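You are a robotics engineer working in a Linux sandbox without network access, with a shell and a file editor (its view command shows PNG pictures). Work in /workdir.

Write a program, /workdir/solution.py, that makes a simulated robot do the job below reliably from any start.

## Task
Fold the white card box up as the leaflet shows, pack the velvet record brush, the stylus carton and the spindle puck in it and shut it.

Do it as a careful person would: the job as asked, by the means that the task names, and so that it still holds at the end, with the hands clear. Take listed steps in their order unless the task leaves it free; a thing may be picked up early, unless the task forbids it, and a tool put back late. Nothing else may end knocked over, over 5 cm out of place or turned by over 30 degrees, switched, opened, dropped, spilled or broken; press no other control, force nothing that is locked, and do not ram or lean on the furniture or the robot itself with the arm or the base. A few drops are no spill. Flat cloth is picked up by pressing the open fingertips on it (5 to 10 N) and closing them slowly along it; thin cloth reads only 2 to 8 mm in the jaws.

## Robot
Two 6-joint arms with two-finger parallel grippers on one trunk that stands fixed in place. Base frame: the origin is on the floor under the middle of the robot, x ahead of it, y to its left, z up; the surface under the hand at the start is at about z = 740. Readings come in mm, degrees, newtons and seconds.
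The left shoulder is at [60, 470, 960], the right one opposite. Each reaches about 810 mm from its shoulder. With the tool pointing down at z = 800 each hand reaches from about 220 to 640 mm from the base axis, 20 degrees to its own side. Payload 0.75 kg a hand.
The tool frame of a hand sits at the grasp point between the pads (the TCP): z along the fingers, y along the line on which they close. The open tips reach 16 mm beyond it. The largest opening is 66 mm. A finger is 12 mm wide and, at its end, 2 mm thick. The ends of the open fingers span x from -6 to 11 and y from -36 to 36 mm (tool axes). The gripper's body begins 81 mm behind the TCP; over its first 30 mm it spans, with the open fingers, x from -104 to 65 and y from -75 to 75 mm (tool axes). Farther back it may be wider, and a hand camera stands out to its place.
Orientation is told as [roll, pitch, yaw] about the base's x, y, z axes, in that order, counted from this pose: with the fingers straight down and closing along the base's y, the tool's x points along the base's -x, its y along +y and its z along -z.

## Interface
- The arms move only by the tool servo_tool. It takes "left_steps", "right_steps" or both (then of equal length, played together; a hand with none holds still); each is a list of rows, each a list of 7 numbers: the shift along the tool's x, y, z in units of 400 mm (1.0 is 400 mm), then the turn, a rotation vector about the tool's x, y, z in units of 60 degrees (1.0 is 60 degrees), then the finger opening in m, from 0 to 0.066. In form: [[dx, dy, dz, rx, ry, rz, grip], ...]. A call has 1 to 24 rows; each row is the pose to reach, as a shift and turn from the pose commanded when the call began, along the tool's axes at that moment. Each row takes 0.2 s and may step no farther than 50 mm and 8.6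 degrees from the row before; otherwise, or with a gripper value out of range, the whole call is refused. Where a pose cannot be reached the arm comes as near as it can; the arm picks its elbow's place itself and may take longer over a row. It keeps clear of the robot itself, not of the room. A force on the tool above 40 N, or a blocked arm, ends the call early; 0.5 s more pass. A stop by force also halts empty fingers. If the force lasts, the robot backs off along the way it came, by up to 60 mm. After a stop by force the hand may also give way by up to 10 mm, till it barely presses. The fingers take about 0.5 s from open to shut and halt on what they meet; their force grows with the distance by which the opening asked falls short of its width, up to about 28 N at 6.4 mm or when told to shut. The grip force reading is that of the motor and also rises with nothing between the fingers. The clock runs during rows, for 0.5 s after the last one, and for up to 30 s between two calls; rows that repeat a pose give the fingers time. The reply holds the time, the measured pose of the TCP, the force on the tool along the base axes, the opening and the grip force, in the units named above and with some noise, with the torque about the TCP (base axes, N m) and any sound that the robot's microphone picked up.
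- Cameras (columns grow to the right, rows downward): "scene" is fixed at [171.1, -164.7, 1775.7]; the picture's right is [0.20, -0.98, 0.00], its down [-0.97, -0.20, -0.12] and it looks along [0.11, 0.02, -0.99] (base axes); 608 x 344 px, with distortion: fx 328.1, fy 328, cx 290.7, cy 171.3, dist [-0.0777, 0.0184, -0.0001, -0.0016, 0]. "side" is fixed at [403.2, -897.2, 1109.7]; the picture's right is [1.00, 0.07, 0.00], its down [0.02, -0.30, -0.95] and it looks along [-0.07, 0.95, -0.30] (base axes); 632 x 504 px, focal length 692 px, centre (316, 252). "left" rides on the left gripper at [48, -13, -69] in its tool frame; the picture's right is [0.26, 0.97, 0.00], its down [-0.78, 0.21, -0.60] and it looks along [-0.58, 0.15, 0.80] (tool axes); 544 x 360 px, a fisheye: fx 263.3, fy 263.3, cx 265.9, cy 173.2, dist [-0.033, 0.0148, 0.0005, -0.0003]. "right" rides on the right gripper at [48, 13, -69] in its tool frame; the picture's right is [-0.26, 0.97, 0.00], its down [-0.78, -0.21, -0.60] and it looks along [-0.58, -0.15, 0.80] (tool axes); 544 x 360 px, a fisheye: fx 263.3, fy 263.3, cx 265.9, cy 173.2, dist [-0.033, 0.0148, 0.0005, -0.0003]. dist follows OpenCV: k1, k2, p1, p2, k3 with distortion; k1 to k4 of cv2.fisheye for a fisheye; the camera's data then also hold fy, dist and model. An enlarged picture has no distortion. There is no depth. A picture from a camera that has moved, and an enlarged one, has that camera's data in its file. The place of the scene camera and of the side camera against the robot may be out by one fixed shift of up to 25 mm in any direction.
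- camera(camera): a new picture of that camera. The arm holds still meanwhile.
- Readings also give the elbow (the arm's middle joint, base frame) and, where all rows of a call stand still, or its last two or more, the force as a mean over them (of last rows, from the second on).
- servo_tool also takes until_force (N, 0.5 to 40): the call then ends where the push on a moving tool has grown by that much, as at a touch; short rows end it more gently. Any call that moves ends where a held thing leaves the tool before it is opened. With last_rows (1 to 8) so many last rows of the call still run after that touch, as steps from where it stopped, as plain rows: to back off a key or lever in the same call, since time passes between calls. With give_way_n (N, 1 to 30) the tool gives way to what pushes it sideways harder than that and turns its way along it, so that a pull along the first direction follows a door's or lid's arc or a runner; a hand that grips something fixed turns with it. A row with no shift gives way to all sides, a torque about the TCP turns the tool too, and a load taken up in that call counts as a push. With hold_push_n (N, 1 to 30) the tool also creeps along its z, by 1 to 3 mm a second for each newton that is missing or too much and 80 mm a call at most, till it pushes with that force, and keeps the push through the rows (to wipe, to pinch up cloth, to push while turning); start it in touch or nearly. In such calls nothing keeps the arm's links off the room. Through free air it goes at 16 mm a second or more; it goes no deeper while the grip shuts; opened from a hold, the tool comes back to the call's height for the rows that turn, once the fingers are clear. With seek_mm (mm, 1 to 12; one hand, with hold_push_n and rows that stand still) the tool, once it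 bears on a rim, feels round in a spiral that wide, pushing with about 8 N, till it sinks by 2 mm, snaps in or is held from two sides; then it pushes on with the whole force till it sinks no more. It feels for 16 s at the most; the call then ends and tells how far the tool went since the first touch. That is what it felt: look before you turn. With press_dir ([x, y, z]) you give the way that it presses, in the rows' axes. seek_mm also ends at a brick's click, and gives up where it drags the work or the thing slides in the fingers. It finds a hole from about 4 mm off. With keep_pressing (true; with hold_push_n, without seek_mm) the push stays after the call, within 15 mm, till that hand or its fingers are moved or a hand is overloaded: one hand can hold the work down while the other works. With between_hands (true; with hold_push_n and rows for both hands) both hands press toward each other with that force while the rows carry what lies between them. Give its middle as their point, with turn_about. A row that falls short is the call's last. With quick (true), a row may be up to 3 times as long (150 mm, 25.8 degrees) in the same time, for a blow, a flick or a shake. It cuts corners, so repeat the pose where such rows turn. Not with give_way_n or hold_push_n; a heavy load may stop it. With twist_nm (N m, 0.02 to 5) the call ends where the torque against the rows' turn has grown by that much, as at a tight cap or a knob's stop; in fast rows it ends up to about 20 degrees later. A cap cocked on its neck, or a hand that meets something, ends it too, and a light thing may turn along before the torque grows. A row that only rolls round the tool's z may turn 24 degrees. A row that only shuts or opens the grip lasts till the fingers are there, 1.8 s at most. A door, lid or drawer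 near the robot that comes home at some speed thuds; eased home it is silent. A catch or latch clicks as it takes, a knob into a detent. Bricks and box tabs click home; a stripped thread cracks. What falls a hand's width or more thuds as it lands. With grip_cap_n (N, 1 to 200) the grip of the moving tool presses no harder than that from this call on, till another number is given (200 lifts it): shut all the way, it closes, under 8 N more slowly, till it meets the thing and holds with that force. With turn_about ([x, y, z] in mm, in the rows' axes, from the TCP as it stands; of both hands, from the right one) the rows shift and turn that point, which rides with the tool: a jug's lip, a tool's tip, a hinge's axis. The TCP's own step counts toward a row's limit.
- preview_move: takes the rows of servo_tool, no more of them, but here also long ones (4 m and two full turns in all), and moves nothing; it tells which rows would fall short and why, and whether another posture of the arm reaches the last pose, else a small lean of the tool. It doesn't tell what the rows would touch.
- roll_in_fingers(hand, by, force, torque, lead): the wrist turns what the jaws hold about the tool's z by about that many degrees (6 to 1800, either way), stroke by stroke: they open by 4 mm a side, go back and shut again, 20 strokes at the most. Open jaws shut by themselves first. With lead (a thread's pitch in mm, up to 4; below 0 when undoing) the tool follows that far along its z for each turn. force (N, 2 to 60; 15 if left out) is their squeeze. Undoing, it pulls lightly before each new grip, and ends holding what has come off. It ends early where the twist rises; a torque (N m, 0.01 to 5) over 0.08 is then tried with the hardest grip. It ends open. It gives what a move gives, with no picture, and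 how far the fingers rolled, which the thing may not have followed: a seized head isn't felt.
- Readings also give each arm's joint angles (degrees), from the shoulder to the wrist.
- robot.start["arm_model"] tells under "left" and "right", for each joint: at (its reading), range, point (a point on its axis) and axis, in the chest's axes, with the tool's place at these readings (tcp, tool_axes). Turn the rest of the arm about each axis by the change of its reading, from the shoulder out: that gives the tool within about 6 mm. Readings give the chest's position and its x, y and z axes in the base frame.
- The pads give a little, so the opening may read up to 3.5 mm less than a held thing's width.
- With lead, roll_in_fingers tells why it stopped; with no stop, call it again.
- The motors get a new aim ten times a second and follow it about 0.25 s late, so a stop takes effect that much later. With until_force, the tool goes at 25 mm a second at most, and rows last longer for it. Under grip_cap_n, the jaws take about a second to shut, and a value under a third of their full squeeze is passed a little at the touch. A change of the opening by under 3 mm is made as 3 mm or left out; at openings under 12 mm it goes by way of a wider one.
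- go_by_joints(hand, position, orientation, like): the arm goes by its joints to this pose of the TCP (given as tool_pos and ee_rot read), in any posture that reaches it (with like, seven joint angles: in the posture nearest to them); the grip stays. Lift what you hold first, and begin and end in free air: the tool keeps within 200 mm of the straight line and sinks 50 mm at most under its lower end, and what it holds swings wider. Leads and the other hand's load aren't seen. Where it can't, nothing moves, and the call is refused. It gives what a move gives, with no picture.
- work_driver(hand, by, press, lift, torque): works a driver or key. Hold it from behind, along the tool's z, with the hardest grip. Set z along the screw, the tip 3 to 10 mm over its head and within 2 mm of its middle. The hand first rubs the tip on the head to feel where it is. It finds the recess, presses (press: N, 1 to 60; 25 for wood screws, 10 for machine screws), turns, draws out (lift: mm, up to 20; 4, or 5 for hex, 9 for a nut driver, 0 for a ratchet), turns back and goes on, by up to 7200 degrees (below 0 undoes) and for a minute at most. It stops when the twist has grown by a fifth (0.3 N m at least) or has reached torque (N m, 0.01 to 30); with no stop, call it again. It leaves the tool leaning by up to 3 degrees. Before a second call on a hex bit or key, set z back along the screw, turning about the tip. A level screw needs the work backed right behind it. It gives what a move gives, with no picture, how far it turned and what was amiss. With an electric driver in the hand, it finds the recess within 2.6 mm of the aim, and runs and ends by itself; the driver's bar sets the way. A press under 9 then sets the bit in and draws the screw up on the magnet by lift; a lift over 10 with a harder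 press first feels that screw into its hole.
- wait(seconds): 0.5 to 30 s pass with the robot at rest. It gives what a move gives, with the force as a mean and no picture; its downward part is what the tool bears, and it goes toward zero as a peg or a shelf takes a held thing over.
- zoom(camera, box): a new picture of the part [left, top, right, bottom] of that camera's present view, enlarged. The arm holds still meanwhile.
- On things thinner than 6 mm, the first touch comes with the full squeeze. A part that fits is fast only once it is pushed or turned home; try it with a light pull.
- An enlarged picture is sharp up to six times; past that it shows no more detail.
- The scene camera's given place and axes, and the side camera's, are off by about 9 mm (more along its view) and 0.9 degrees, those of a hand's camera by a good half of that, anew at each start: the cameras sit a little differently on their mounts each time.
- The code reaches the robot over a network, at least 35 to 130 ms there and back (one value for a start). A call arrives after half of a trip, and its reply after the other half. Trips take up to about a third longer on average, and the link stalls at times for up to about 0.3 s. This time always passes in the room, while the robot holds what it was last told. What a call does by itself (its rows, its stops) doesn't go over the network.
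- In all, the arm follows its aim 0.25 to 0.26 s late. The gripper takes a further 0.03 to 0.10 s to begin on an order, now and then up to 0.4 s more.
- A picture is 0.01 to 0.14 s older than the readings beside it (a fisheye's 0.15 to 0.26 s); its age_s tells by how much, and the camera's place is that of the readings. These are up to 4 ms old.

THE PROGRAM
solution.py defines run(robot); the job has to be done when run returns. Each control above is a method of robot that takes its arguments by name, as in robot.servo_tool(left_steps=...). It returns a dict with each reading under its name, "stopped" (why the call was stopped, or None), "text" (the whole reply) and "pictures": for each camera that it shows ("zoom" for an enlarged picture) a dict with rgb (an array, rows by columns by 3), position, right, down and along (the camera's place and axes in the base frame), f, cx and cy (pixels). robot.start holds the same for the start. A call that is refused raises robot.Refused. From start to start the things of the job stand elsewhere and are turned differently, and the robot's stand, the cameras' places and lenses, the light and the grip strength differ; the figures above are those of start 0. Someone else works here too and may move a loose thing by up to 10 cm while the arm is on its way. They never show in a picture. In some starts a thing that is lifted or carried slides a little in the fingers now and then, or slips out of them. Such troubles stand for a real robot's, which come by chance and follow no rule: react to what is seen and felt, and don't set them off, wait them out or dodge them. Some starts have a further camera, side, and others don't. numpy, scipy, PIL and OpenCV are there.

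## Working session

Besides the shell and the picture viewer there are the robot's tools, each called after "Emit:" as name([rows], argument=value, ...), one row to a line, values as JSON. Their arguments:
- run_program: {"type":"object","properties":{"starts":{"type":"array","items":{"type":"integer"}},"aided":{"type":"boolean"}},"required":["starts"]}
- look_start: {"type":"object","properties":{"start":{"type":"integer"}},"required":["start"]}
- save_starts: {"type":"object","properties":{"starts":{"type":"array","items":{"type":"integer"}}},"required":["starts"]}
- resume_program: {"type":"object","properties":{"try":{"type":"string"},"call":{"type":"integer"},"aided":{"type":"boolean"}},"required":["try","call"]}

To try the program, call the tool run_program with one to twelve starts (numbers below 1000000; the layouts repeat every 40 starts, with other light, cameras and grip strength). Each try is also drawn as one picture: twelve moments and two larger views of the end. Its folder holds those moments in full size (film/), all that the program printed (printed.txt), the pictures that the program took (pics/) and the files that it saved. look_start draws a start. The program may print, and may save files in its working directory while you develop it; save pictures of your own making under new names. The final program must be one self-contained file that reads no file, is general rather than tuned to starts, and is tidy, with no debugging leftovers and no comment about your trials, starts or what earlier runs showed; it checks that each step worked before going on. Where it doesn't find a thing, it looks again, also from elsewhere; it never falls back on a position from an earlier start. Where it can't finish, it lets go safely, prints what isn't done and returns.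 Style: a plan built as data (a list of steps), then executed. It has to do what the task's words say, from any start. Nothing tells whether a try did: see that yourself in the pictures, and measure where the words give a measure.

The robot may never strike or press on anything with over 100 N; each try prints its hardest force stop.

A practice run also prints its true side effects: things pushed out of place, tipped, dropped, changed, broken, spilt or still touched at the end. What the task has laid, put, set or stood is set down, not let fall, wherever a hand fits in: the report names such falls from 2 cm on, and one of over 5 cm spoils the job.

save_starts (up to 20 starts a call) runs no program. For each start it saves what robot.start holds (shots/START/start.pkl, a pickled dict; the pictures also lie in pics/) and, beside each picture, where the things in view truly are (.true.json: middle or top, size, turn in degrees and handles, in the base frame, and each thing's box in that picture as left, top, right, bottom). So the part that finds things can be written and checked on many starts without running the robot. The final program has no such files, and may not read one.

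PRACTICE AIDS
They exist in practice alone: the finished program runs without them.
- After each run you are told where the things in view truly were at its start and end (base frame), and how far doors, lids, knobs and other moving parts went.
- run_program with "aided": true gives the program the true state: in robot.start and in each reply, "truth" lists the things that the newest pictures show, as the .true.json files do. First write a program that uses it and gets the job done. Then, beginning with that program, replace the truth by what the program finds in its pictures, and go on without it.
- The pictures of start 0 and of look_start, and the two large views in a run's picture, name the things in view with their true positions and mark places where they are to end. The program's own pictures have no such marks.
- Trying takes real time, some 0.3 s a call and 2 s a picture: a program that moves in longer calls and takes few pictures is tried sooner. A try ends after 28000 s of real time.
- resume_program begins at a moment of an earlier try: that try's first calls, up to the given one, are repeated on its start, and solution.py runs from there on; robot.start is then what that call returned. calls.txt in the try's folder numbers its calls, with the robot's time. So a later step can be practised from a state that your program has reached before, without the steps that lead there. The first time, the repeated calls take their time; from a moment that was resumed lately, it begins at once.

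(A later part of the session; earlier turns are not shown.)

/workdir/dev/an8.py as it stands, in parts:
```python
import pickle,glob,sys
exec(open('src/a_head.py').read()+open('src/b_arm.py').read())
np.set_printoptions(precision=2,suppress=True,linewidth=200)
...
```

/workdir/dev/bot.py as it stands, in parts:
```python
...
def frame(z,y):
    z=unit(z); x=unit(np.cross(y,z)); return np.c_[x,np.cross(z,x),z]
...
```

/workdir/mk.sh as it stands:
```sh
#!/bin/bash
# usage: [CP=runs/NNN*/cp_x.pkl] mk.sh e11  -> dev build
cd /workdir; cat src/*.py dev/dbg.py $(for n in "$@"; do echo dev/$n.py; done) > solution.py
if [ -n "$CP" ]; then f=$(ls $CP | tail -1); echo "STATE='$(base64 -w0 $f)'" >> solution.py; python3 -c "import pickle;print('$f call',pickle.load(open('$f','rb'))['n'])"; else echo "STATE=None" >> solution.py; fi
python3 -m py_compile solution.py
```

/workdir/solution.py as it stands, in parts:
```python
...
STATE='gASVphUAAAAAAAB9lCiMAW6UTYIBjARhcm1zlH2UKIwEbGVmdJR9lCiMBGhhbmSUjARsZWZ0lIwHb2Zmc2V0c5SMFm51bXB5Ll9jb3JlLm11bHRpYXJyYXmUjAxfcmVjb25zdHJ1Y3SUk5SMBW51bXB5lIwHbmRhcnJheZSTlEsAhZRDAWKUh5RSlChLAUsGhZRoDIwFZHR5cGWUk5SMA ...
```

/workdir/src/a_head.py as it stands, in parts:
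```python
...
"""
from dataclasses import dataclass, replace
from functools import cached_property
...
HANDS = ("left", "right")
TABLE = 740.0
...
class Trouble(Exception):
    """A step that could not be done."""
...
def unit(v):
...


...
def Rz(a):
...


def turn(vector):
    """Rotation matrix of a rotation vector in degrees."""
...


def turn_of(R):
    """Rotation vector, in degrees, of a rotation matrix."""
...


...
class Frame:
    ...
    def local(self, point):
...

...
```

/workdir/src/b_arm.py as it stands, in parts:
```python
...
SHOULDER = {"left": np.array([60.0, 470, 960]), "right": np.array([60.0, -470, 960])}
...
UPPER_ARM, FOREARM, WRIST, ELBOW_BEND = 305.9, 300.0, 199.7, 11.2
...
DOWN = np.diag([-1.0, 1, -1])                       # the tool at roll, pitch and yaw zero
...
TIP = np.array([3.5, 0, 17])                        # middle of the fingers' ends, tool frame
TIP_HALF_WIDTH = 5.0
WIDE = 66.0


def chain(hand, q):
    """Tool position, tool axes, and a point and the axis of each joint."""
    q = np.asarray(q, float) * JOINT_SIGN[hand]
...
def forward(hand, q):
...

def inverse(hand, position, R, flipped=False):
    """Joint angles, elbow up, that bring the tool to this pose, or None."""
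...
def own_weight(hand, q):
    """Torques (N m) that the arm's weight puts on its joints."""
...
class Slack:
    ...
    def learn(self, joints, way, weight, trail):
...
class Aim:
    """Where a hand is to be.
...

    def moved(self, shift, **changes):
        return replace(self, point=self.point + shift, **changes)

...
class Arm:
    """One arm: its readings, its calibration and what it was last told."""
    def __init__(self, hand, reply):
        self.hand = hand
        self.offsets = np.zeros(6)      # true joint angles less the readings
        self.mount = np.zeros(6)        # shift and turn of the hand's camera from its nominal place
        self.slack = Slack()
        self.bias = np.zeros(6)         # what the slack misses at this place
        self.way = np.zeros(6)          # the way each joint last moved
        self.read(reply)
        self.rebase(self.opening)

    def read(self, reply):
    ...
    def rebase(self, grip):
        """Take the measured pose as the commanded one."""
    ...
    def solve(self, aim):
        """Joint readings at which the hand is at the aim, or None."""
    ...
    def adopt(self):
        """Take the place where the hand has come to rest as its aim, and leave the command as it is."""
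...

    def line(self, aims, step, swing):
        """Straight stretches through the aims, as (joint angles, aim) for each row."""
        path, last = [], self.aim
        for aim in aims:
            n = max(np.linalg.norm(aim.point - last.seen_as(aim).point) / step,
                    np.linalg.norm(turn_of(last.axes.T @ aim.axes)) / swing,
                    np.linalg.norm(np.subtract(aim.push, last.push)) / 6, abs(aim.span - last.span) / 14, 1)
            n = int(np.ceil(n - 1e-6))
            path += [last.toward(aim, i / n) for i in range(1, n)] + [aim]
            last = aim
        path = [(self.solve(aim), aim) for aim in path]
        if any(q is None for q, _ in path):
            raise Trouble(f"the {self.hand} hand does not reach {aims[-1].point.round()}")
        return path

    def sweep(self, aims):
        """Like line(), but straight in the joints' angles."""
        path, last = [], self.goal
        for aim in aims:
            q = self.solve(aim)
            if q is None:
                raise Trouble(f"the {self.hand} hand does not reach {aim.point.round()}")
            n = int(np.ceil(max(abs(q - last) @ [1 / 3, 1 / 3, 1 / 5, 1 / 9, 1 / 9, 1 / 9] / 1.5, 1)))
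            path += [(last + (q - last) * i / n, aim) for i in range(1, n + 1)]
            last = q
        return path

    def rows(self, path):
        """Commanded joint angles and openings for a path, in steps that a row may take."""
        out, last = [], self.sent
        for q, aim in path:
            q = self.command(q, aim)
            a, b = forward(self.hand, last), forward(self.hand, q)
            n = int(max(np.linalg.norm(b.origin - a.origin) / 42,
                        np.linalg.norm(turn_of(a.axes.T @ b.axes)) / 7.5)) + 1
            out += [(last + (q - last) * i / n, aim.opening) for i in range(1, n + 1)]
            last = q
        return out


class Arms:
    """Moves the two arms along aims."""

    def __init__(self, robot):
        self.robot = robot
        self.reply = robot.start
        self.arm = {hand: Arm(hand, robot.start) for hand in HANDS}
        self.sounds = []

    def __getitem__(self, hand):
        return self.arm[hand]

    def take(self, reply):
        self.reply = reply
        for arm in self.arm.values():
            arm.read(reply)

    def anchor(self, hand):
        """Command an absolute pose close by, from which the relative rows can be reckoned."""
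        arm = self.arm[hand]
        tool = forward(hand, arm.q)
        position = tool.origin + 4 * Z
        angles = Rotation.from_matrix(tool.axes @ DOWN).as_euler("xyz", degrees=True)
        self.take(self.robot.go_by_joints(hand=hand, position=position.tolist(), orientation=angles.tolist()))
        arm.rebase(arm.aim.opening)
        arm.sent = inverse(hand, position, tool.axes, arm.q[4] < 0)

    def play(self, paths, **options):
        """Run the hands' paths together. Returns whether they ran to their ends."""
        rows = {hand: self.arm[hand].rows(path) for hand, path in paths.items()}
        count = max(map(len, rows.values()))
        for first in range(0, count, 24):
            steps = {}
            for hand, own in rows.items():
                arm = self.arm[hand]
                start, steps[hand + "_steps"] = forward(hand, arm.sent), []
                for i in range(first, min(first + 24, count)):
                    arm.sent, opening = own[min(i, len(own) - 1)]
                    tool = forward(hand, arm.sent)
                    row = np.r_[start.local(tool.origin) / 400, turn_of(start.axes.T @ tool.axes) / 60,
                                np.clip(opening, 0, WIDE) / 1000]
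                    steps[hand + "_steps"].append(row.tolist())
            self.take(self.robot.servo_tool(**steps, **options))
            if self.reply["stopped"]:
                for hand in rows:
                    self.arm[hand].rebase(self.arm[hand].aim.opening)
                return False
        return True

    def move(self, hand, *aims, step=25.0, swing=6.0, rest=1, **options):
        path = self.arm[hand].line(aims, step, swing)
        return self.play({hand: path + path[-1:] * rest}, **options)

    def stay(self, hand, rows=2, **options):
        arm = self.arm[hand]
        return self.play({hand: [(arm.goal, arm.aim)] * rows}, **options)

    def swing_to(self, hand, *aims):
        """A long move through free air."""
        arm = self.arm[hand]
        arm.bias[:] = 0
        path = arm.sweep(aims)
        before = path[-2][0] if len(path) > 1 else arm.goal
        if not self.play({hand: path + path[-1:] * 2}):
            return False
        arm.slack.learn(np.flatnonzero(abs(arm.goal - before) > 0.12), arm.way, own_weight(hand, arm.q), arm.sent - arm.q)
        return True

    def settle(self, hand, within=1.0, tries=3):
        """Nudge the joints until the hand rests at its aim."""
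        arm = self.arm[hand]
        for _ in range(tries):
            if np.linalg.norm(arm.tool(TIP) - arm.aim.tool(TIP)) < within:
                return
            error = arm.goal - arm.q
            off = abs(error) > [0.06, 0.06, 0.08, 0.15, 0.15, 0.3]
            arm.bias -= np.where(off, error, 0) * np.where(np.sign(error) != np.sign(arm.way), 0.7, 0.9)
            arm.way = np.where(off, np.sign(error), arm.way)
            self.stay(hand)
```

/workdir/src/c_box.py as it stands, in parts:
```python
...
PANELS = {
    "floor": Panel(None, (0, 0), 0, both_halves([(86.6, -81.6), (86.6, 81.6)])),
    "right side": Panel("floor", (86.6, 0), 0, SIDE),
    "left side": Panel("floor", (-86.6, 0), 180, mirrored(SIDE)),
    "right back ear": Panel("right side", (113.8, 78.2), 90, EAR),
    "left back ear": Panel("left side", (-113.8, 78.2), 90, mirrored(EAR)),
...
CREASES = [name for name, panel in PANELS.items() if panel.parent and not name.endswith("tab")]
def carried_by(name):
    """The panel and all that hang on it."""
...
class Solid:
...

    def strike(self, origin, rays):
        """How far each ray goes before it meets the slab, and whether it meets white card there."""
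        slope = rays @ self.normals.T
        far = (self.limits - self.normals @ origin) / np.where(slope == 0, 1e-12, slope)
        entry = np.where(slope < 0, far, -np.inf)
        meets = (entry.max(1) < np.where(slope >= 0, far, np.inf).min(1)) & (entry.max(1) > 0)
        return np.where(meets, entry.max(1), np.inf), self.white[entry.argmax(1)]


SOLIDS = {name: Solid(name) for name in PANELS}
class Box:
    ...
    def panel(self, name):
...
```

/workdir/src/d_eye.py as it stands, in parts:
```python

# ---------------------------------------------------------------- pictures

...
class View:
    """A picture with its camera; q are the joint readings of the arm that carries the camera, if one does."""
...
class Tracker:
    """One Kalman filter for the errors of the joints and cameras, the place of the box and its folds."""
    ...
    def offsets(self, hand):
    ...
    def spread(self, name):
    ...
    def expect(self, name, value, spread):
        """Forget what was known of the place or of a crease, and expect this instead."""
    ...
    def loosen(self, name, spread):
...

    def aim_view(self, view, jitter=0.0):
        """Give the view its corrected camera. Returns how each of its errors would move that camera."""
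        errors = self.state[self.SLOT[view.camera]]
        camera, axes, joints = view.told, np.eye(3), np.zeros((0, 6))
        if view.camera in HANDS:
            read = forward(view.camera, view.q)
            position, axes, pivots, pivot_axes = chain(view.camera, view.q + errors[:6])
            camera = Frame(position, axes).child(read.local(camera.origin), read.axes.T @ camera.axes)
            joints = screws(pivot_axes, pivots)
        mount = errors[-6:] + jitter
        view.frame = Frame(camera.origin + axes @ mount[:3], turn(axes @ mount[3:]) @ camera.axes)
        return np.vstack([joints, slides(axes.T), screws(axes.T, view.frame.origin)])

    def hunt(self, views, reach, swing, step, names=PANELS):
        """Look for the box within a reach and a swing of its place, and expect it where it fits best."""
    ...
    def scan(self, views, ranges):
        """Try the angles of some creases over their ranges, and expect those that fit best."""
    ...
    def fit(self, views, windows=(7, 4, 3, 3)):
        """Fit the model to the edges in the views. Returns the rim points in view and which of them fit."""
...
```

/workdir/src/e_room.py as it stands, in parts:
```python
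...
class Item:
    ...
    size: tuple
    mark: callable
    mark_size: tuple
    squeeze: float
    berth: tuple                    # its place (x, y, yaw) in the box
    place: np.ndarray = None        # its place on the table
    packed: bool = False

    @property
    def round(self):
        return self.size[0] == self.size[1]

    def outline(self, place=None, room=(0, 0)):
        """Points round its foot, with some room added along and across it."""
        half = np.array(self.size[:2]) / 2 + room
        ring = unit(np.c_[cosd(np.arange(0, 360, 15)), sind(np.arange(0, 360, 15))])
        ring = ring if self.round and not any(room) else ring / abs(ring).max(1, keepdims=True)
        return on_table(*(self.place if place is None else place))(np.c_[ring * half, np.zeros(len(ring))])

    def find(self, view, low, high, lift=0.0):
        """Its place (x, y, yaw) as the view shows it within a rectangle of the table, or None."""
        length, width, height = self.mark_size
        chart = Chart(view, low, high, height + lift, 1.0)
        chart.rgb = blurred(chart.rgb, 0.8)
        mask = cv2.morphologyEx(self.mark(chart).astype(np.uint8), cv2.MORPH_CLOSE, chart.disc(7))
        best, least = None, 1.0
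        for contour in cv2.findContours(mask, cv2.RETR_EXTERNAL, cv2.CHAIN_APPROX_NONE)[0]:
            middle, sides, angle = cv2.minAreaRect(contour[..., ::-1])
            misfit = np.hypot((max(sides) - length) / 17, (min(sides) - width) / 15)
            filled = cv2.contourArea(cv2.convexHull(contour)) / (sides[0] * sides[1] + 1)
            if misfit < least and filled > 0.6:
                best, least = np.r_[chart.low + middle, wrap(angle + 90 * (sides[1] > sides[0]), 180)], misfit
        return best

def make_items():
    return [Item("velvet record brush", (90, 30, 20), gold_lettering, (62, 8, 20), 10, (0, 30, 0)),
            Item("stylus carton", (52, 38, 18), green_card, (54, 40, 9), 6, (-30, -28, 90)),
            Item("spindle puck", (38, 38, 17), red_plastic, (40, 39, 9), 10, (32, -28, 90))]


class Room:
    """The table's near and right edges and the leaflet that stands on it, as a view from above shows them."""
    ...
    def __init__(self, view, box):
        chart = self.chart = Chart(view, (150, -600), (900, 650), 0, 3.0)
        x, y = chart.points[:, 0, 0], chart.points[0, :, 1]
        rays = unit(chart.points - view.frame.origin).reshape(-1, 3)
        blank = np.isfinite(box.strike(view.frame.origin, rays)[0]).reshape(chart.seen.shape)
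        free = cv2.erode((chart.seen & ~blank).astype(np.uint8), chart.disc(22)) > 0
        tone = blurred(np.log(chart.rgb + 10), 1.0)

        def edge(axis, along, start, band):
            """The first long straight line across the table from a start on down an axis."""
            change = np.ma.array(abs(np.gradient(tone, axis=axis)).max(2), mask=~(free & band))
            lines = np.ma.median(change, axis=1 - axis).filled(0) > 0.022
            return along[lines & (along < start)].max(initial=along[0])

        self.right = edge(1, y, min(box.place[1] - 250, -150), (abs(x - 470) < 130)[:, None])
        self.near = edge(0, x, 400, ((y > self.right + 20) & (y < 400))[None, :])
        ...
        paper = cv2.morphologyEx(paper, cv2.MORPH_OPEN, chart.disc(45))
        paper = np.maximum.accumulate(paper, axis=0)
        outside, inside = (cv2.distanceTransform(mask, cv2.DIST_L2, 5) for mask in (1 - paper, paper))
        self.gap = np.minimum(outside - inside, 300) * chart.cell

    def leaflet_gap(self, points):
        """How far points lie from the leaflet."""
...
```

```bash
cd /workdir; python3 - <<'E'
s=open('src/b_arm.py').read()
a=s.index('class Arms:')
s=s[:a]+'''class Arms:
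    """Moves the two arms along aims."""

    def __init__(self, robot):
        self.robot = robot
        self.arm = {hand: Arm(hand, robot.start) for hand in HANDS}
        self.heard = ""

    def __getitem__(self, hand):
        return self.arm[hand]

    def take(self, reply):
        self.heard += str(reply.get("heard", ""))
        for arm in self.arm.values():
            arm.read(reply)

    def wait(self, seconds):
        self.take(self.robot.wait(seconds=seconds))

    def anchor(self, hand):
        """Command an absolute pose close by, from which the relative rows can be reckoned."""
        arm = self.arm[hand]
        tool = forward(hand, arm.q)
        position = tool.origin + 4 * unit(SHOULDER[hand] - tool.origin)
        angles = Rotation.from_matrix(tool.axes @ DOWN).as_euler("xyz", degrees=True)
        self.take(self.robot.go_by_joints(hand=hand, position=position.tolist(), orientation=angles.tolist()))
        arm.rebase(arm.aim.opening)
        arm.sent = inverse(hand, position, tool.axes, arm.q[4] < 0)
        arm.adrift = False

    def play(self, paths, rest=1, **options):
        """Run the hands' paths, stretched to the same length, and rest for some rows at their ends."""
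        count = max(map(len, paths.values()))
        rows = {hand: self.arm[hand].rows([path[i * len(path) // count] for i in range(count)] + path[-1:] * rest)
                for hand, path in paths.items()}
        count = max(map(len, rows.values()))
        for first in range(0, count, 24):
            steps = {}
            for hand, own in rows.items():
                arm = self.arm[hand]
                start, steps[hand + "_steps"] = forward(hand, arm.sent), []
                for i in range(first, min(first + 24, count)):
                    arm.sent, opening = own[min(i, len(own) - 1)]
                    tool = forward(hand, arm.sent)
                    row = np.r_[start.local(tool.origin) / 400, turn_of(start.axes.T @ tool.axes) / 60,
                                np.clip(opening, 0, WIDE) / 1000]
                    steps[hand + "_steps"].append(row.tolist())
            reply = self.robot.servo_tool(**steps, **options)
            self.take(reply)
            fault = reply["stopped"] or next((key for key in reply if "out of reach" in key), None)
            if fault:
                for hand in rows:
                    self.arm[hand].rebase(self.arm[hand].aim.opening)
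                    self.arm[hand].adrift = True
                raise Trouble(fault)

    def move(self, hand, *aims, step=25.0, swing=6.0, **options):
        self.play({hand: self.arm[hand].line(aims, step, swing)}, **options)

    def move_both(self, aims, step, **options):
        """Straight moves of both hands, each to its aim, that keep in step."""
        shifts = {hand: np.linalg.norm(aim.point - self.arm[hand].aim.point) for hand, aim in aims[0].items()}
        paths = {hand: self.arm[hand].line([each[hand] for each in aims], step, 6.0) for hand in shifts}
        self.play(paths, **options)

    def stay(self, hand, rows=2, **options):
        arm = self.arm[hand]
        self.play({hand: [(arm.goal, arm.aim)]}, rows - 1, **options)

    def fly(self, hand, path):
        """A long move through free air, from which the joints' slack is learnt."""
        arm = self.arm[hand]
        arm.bias[:] = 0
        before = path[-2][0] if len(path) > 1 else arm.goal
        self.play({hand: path}, 2)
        moving = np.flatnonzero(abs(arm.goal - before) > 0.12)
        arm.slack.learn(moving, arm.way, own_weight(hand, arm.q), arm.sent - arm.q)

    def settle(self, hand, within=1.0, tries=3):
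        """Nudge the joints until the hand rests at its aim."""
        arm = self.arm[hand]
        for _ in range(tries):
            if np.linalg.norm(arm.tool(TIP) - arm.aim.tool(TIP)) < within:
                return
            error = arm.goal - arm.q
            off = abs(error) > [0.06, 0.06, 0.08, 0.15, 0.15, 0.3]
            arm.bias -= np.where(off, error, 0) * np.where(np.sign(error) != np.sign(arm.way), 0.7, 0.9)
            arm.way = np.where(off, np.sign(error), arm.way)
            self.stay(hand)

'''
s=s.replace('''        shifts = {hand: np.linalg.norm(aim.point - self.arm[hand].aim.point) for hand, aim in aims[0].items()}
        paths = {hand: self.arm[hand].line([each[hand] for each in aims], step, 6.0) for hand in shifts}
        self.play(paths, **options)
''','''        self.play({hand: self.arm[hand].line(own, step, 3.0) for hand, own in aims.items()}, **options)
''').replace('"""Straight moves of both hands, each to its aim, that keep in step."""','"""Straight moves of the hands, each through its own aims, that begin and end together."""')
s=s.replace('''        self.way = np.zeros(6)          # the way each joint last moved
''','''        self.way = np.zeros(6)          # the way each joint last moved
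        self.adrift = True              # whether the commanded pose is known only roughly
''')
s=s.replace('''    def line(self, aims, step, swing):
        """Straight stretches through the aims, as (joint angles, aim) for each row."""
        path, last = [], self.aim
''','''    def line(self, aims, step, swing, start=None):
        """Straight stretches through the aims, as (joint angles, aim) for each row."""
        path, last = [], start or self.aim
''')
a=s.index('    def sweep(self, aims):'); b=s.index('    def rows(self, path):')
s=s[:a]+'''    def sweep(self, start, aim):
        """Like line(), but straight in the joints' angles."""
        first, last = self.solve(start), self.solve(aim)
        if first is None or last is None:
            raise Trouble(f"the {self.hand} hand does not reach {aim.point.round()}")
        n = int(np.ceil(max(abs(last - first) @ [1 / 4.5, 1 / 4.5, 1 / 7.5, 1 / 14, 1 / 14, 1 / 14], 1)))
        return [(first + (last - first) * i / n, aim) for i in range(1, n + 1)]

    def lifted(self, aim, height):
        """The aim raised to at least this height, and drawn in as far as the arm's reach asks."""
        aim = aim.moved(Z * max(height - aim.point[2], 0), push=np.zeros(3))
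        wrist = aim.wrist - SHOULDER[self.hand]
        return aim.moved(-unit(wrist) * max(np.linalg.norm(wrist) - REACH - 2, 0))

'''+s[b:]
s=s.replace('''    @property
    def opening(self):''','''    @property
    def wrist(self):
        return self.tool(0, 0, -WRIST)

    @property
    def opening(self):''')
s=s.replace('''    def moved(self, shift, **changes):''','''    @property
    def hull(self):
        """The outermost points of the hand."""
        tips = [TIP + [0, side * (self.span / 2 + 1.3), 0] for side in (1, -1)]
        return self.tool(np.vstack([tips, HAND_BODY]))

    def gap(self, points):
        """How far the nearest of some points lies outside the hand."""
        x, y, z = self.tool.local(points).T
        y, back = abs(y), TIP[2] - z
        fingers = [-back, back - 98, self.span / 2 - y, 0.9 * (y - self.span / 2 - 1.3 - 0.45 * back),
                   x - np.minimum(8.5 + 0.31 * back, 28), np.maximum(-1.5 - 0.58 * back, -38) - x]
        rail = [98 - back, y - 75, abs(x) - 30]
        block = [98 - back, y - 45, x - 65, -125 - x]
        camera = [72 - back, y - 35, abs(x - 50) - 22]
        return min(np.max(part, axis=0).min(initial=999) for part in (fingers, rail, block, camera))

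    def moved(self, shift, **changes):''')
s=s.replace('''WIDE = 66.0
''','''WIDE = 66.0
REACH = 598.0                                       # of the wrist from the shoulder
HAND_BODY = np.array([(x, side * y, z) for side in (1, -1) for x, y, z in
                      [(20, 75, -81), (-20, 75, -81), (-104, 30, -81), (-125, 30, -130), (68, 30, -62)]], float)
''')
open('src/b_arm.py','w').write(s)
s=open('src/d_eye.py').read()
s=s.replace('''    def aim_view(self, view, jitter=0.0):''','''    def touch(self, hand, q, offset, height):
        """Learn from a point of the tool that bears on a surface of known height."""
        position, axes, pivots, pivot_axes = chain(hand, q + self.offsets(hand))
        point, slope = position + axes @ offset, np.zeros(len(self.state))
        slope[self.SLOT[hand][:6]] = np.radians(np.cross(pivot_axes, point - pivots))[:, 2]
        gain = self.doubt @ slope / (slope @ self.doubt @ slope + 0.7 ** 2)
        self.state += gain * (height - point[2])
        self.doubt -= np.outer(gain, slope @ self.doubt)

    def aim_view(self, view, jitter=0.0):''')
open('src/d_eye.py','w').write(s)
s=open('src/e_room.py').read()
s=s.replace('''        paper = np.maximum.accumulate(paper, axis=0)
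''','''        for contour in cv2.findContours(paper, cv2.RETR_EXTERNAL, cv2.CHAIN_APPROX_SIMPLE)[0]:
            ahead = contour[:, 0, 1] < contour[:, 0, 1].min() + 170 / chart.cell
            cv2.fillConvexPoly(paper, cv2.convexHull(contour[ahead]), 1)
        paper = np.maximum.accumulate(paper, axis=0)
''')
s=s.replace("(0, 30, 0)","(0, 20, 0)").replace("(-30, -28, 90)","(-32, -34, 90)").replace("(32, -28, 90)","(32, -34, 90)")
open('src/e_room.py','w').write(s)
s=open('src/c_box.py').read()
s=s.replace('''    def strike(self, origin, rays):
        """How far each ray goes before it meets the box''','''    def rims(self):
        return np.vstack([self.panel(name)(solid.rims[::2, :3]) for name, solid in SOLIDS.items()])

    def strike(self, origin, rays):
        """How far each ray goes before it meets the box''')
open('src/c_box.py','w').write(s)
E
sed -i 's/^from dataclasses import dataclass, replace/from copy import deepcopy\nfrom dataclasses import dataclass, replace/' src/a_head.py
cat > src/f_job.py <<'E'

# ---------------------------------------------------------------- looking and moving about

HOME = {"left": Aim(np.array([330.0, 430, 990]), DOWN, WIDE), "right": Aim(np.array([330.0, -430, 990]), DOWN, WIDE)}
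CAMERA = {"left": Frame(np.array([48.0, -13, -69]), unit([-0.52, 0.13, 0.85])),
          "right": Frame(np.array([48.0, 13, -69]), unit([-0.52, -0.13, 0.85]))}
BASE_PLATE = (205.0, 858.0)         # a hand keeps ahead of the robot's plate, or above it
PRESS = 20.0


def other(hand):
    return HANDS[hand == "left"]


def lowest_corner(axes):
    """Which corner of a finger's end comes down first."""
    return float(np.clip(-axes[2, 0] * 30, -1, 1))


def fingertip(point, axes):
    """The shut fingers with their lowest corner at a point."""
    return Aim(point, axes, corner=lowest_corner(axes))


def leaning(hand, point, lean):
    """A turn that leans a tool at this point back toward its shoulder."""
    return turn(np.cross(unit((point - SHOULDER[hand]) * [1, 1, 0]), Z) * lean)


def gaze(hand, target, axes, distance):
    """The aim from which the hand's camera has the target between its open fingers."""
    return Aim(target - axes @ (CAMERA[hand].origin + CAMERA[hand].axes * distance - TIP), axes, WIDE)


def lookout(hand, box):
    """Where a hand that has nothing else to do watches the box from."""
    if hand == "right":
        return Aim(box.frame(0, -270, 150), box.frame.axes @ Rz(90) @ DOWN, WIDE)
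    return Aim(box.frame(0, 310, 245), box.frame.axes @ Rz(-90) @ DOWN, WIDE)


class Job:
    """The robot with all that it has found out."""

    def __init__(self, robot):
        self.robot = robot
        self.arms = Arms(robot)
        self.tracker = Tracker()
        self.items = make_items()
        self.room = None
        self.postures = {hand: [] for hand in HANDS}        # those that have served for calibration
        self.finished = set()

    @property
    def box(self):
        return self.tracker.box

    def trust(self, tracker):
        self.tracker = tracker
        for hand in HANDS:
            self.arms[hand].offsets = tracker.offsets(hand)

    def shoot(self, camera):
        picture = self.robot.camera(camera=camera)["pictures"][camera]
        view = View(camera, picture, self.arms[camera].q if camera in HANDS else None)
        self.tracker.aim_view(view)
        return view

    def match(self, views, ranges, searches, windows=(7, 4, 3, 3)):
        """Fit the box to the views, after ever wider searches for its place. Returns whether it fits."""
        loose = {far for name in ranges for far in carried_by(name)}
        for search in searches:
            trial = deepcopy(self.tracker)
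            for reach, swing, step in search:
                trial.hunt(views, reach, swing, step, [name for name in PANELS if name not in loose])
            if ranges:
                trial.scan(views, ranges)
            fits = trial.fit(views, windows)[1]
            if fits.sum() >= 45 and fits.mean() > 0.66:
                self.trust(trial)
                return True
        return False

    def look(self, *hands, ranges=(), free=True):
        """Find the box, and the angles of some creases within their ranges, with the hands' cameras.

        Where that fails and the hands are free, look again from elsewhere.
        """
        searches = [[(18, 6, 3)], [(120, 24, 8), (12, 5, 3)]]
        if self.match([self.shoot(hand) for hand in hands], dict(ranges), searches):
            return
        if free:
            for hand in HANDS:
                self.travel(hand, lookout(hand, self.box))
            if self.match([self.shoot(hand) for hand in HANDS], dict(ranges), searches):
                return
        raise Trouble("the box is not seen where it should be")

    def obstacles(self, but=None):
        """Points on the box and on the things that lie about."""
        tops = [item.outline() + Z * item.size[2] for item in self.items if item is not but and item.place is not None]
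        return np.vstack([self.box.rims(), *tops])

    def leeway(self, hand, hull, wrist):
        """How far a hand stays within its reach, off the robot and off the leaflet; also for many poses at once."""
        reach = REACH - np.linalg.norm(wrist - SHOULDER[hand], axis=-1)
        body = np.maximum(hull[..., 0] - BASE_PLATE[0], hull[..., 2] - BASE_PLATE[1])
        return np.minimum(reach, np.minimum(body, self.room.leaflet_gap(hull) - 8).min(-1))

    def possible(self, hand, aim, spare=0.0):
        q = self.arms[hand].solve(aim)
        return q is not None and q[4] > 12 and self.leeway(hand, aim.hull, aim.wrist) > spare

    def travel(self, hand, aim):
        """Go up, across and down to an aim in free air, no higher than what stands in the way asks for."""
        arm = self.arms[hand]
        obstacles = self.obstacles() if self.room else np.zeros((0, 3))

        def clear(q):
            tool = forward(hand, q + arm.offsets)
            pose = Aim(tool(TIP), tool.axes, aim.span)
            return (pose.hull[:, 2].min() > TABLE + 30 and pose.gap(obstacles) > 10
                    and (not self.room or self.leeway(hand, pose.hull, pose.wrist) > -4))

        for height in TABLE + np.array([40, 80, 120, 160, 210, 260]):
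            up, over = arm.lifted(arm.aim, height), arm.lifted(aim, height)
            across = arm.sweep(up, over)
            if all(clear(q) for q, _ in across):
                down = arm.line([aim], 25, 6, over) if over.point[2] > aim.point[2] + 1 else []
                return self.arms.fly(hand, arm.line([up], 25, 6) + across + down)
        raise Trouble(f"the {hand} hand finds no way to {aim.point.round()}")

    def go_home(self):
        for hand in HANDS:
            if np.linalg.norm(self.arms[hand].aim.point - HOME[hand].point) > 20:
                self.travel(hand, HOME[hand])

    def press(self, hand, aim, force, flat=True):
        """Come down from close above on the aim and press there; flat: on card that lies on the table."""
        arms, arm = self.arms, self.arms[hand]
        arms.move(hand, aim.moved(6 * Z), step=18)
        arms.settle(hand)
        arms.move(hand, aim, aim.moved(0, push=-force * Z), step=3)
        if abs(arm.now(aim).point[2] - aim.point[2]) > 5:
            raise Trouble(f"the {hand} hand has not come down on what it should press")
        if flat:
            self.tracker.touch(hand, arm.q, aim.offset, aim.point[2])
            self.trust(self.tracker)
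        arm.adopt()

    def hold(self, hand, aim, force=16.0, flat=True):
        self.travel(hand, aim.moved(25 * Z))
        self.press(hand, aim, force, flat)

    def let_go(self, hand, *shifts):
        """Ease the push of a hand and take it away."""
        eased = self.arms[hand].aim.moved(0, push=np.zeros(3))
        self.arms.move(hand, eased, *(eased.moved(shift) for shift in shifts or [25 * Z]), step=15)
        self.arms[hand].bias[:] = 0

    def recover(self):
        """Whatever the hands were at: let go, and draw them back along their fingers and up."""
        for hand in HANDS:
            arm = self.arms[hand]
            if arm.tool(TIP)[2] < TABLE + 200:
                now = arm.now()
                span = min(now.span + 10, WIDE) if now.span > 3 else 0
                eased = replace(now, span=span)
                back = arm.lifted(eased.moved(-30 * now.axes[:, 2]), 0)
                with suppress(Trouble):
                    self.arms.move(hand, eased, eased, back, arm.lifted(back, TABLE + 100), step=12, grip_cap_n=200)
            if arm.adrift:
                self.arms.anchor(hand)


# ---------------------------------------------------------------- the survey

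def survey(job):
    """Find the blank, the table's edges and the leaflet with the scene camera."""
    job.go_home()
    view = job.shoot("scene")
    if job.room is None:
        job.tracker.expect("place", (380, 110, 0), (300, 300, 90))
    if not job.match([view], {}, [[]] * bool(job.room) + [[(260, 180, 12), (16, 6, 4)]], (12, 7, 4, 3, 3)):
        raise Trouble("the blank is not seen")
    if job.room is None:
        job.tracker.state[Tracker.SLOT["scene"]] *= 0.5
        job.tracker.expect("scene", 0, [16] * 3 + [0.8] * 3)
        job.tracker.loosen("place", (22, 22, 1.5))
    job.tracker.aim_view(view)
    job.room = Room(view, job.box)
    return view


def calibrate(job, count):
    """Learn the errors of the joints and of the hands' cameras from varied views of the flat blank."""
    for hand in HANDS:
        arm, seen, options = job.arms[hand], job.postures[hand], []
        box, side = job.box, 1 if hand == "left" else -1
        leans = (-30, 0, 30)
        for y, yaw, rx, ry, far in product((30, 30 + 140 * side), range(-135, 136, 45), leans, leans, (250, 330, 430)):
            aim = gaze(hand, box.frame(0, y, 0), turn([rx, ry, 0]) @ Rz(yaw) @ DOWN, far)
            steep = (aim.axes @ CAMERA[hand].axes)[2] < -0.6
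            if steep and aim.hull[:, 2].min() > TABLE + 85 and aim.point[1] * side > -150 and job.possible(hand, aim, 20):
                options.append((arm.solve(aim) * [2, 2, 2, 1, 1, 0.4], far, aim))
        for _ in range(count):
            def worth(option):
                posture, far, aim = option
                if not seen:
                    return -abs(far - 330) - 400 * (1 + aim.axes[2, 2]) - 0.3 * np.linalg.norm(aim.point - arm.aim.point)
                return min(np.linalg.norm(posture - old) for old in seen) - 0.2 * far

            posture, _, aim = max(options, key=worth)
            job.travel(hand, aim)
            windows = (36, 24, 15, 9, 5, 3, 3) if len(seen) < 3 else (12, 7, 4, 3, 3)
            job.match([job.shoot(hand)], {}, [[], [(120, 18, 8)]], windows)
            seen.append(posture)
        if job.tracker.spread(hand)[:6].max() > 1.1:
            raise Trouble(f"the {hand} hand's camera does not make out the blank")
        job.travel(hand, HOME[hand])

E
python3 - <<'E'
s=open('/workdir/src/f_job.py').read()
s=s.replace("""        job.tracker.state[Tracker.SLOT["scene"]] *= 0.5
""","")
open('/workdir/src/f_job.py','w').write(s)
E
sed -i 's/^from copy import deepcopy/from contextlib import suppress\nfrom copy import deepcopy/' src/a_head.py
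cat > dev/dbg.py <<'E'

# ======== DEV ========
import builtins, pickle, json, time, io, sys, base64, zlib
np.set_printoptions(precision=1,suppress=True,linewidth=200)
def print(*a,**k):
    with open('log.txt','a') as f: builtins.print(*a,**k,file=f)
SHORT={'right side':'RS','left side':'LS','right front ear':'RFE','left front ear':'LFE','right back ear':'RBE','left back ear':'LBE','front wall':'FW','wall top':'WT','inner wall':'IW','back wall':'BW','lid':'LID','right lid wing':'RW','left lid wing':'LW','lid flap':'FL'}
LONG={'RW':'right wing','LW':'left wing','FL':'flap',**{v:k for k,v in SHORT.items() if v not in('RW','LW','FL')}}
ABBR={v:k for k,v in LONG.items()}
TRUTH={}; SHOWN={}; G=dict(job=None,t=0,rec=[],keep=True)
def tru(r):
    for t in r.get('truth',[]):
        n=t['name'].replace('white card box ','')
        if n in SHORT: TRUTH[SHORT[n]]=t['now']
        elif n=='white card box': TRUTH['box']=tuple(int(v) for v in (*t['centre'],t['yaw'],t['tilt']))
        elif 'centre' in t: TRUTH[n.split()[-1]]=tuple(int(v) for v in (*t['centre'],t['yaw'],t['tilt']))
def news():
    new={k:v for k,v in TRUTH.items() if (max(abs(np.subtract(v,SHOWN.get(k,0)))[:3])>1 if isinstance(v,tuple) else abs(v-SHOWN.get(k,0))>.9)}
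    SHOWN.update(new); return ' '.join(f'{k}={v}'.replace(' ','') for k,v in new.items())
def caller():
    f=sys._getframe(2); o=[]
    while f and f.f_code.co_name not in('run','carry_out'):
        if f.f_code.co_name not in('play','move','move_both','fly','stay','g','w','<listcomp>','dev_play'): o.append(f'{f.f_code.co_name}:{f.f_lineno}')
        f=f.f_back
    return '<'.join(o[:2])
class Counted:
    def __init__(s,robot,n=0): s.r=robot; s.n=n; s.start=robot.start; s.Refused=robot.Refused
    def __getattr__(s,k):
        if k in('r','n'): raise AttributeError(k)
        f=getattr(s.r,k)
        def g(**kw):
            out=f(**kw); s.n+=1; tru(out); G['t']=out.get('time_s',G['t'])
            for key in out:
                if key=='heard' or 'out of reach' in key or (key=='stopped' and out[key]): print('!!',key,str(out[key])[:200])
            return out
        return g
_play=Arms.play
def dev_play(s,paths,*a,**k):
    try: _play(s,paths,*a,**k)
    finally:
        F=G['job'].box.frame
        for h in paths:
            m=s[h]; n=m.now(m.aim); print(f"  {s.robot.n} {caller()} {h[0]}",F.local(n.point),'e',F.axes.T@(n.point-m.aim.point),'F',(F.axes.T@m.force).round().astype(int),f'o{m.opening}/{m.squeeze}',news())
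Arms.play=dev_play
_match=Job.match
def dev_match(s,views,ranges,searches,*a):
    if G['keep']: G['rec'].append(dict(n=s.robot.n,state=s.tracker.state.copy(),doubt=s.tracker.doubt.copy(),views=[(v.camera,v.lens,v.q) for v in views],args=(ranges,searches,*a),truth=dict(TRUTH)))
    ok=_match(s,views,ranges,searches,*a); b=s.box; T=s.tracker
    o=f"* {s.robot.n} {caller()} {'+'.join(v.camera[0] for v in views)} {'ok' if ok else 'FAIL'} {G['fit']} at {b.place}"
    if 'box' in TRUTH: o+=f" d{b.place-np.array(TRUTH['box'])[[0,1,3]]}"
    for n in CREASES:
        t=TRUTH.get(ABBR[n],b.angle[n])
        if n in ranges or abs(t-b.angle[n])>2: o+=f" {ABBR[n]}={b.angle[n]:.0f}({t-b.angle[n]:+.0f}~{T.spread(n)[0]:.1f})"
    print(o); return ok
Job.match=dev_match
_fit=Tracker.fit
def dev_fit(s,*a):
    p,ok=_fit(s,*a); G['fit']=f'{ok.sum()}/{len(ok)}'; return p,ok
Tracker.fit=dev_fit
class Pk(pickle.Pickler):
    def persistent_id(s,o):
        if isinstance(o,Counted): return 'robot'
        n=getattr(o,'__name__',None)
        if isinstance(n,str) and globals().get(n) is o: return n
def checkpoint(job,name):
    b=io.BytesIO(); room=job.room
    if room: room.chart.rgb=room.chart.points=room.chart.pale=room.chart.seen=room.chart.clear=None; room.gap=room.gap.round()
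    Pk(b).dump((job,dict(TRUTH))); open(f'cp_{name}.pkl','wb').write(pickle.dumps(dict(n=job.robot.n,z=zlib.compress(b.getvalue()))))
    print(f"== checkpoint {name} call {job.robot.n} t={G['t']}")
def start(robot):
    tru(robot.start)
    if STATE is None: job=Job(Counted(robot))
    else:
        st=pickle.loads(base64.b64decode(STATE)); r=Counted(robot,st['n'])
        class Un(pickle.Unpickler):
            def persistent_load(s,k): return r if k=='robot' else globals()[k]
        job,t=Un(io.BytesIO(zlib.decompress(st['z']))).load(); TRUTH.update(t); tru(robot.start); news()
    G['job']=job; return job
def dump(): pickle.dump(G['rec'],open('rec.pkl','wb'))
E
cat > dev/e20.py <<'E'
def run(robot):
    job=start(robot)
    try:
        job.recover(); survey(job); calibrate(job,6); survey(job)
        for h in HANDS: print(h,job.tracker.state[Tracker.SLOT[h]].round(2).tolist(),job.tracker.spread(h).round(2).tolist())
        print('room',job.room.near,job.room.right); checkpoint(job,'cal')
    finally: dump()
E
./mk.sh e20
```

```text
(no output)
```

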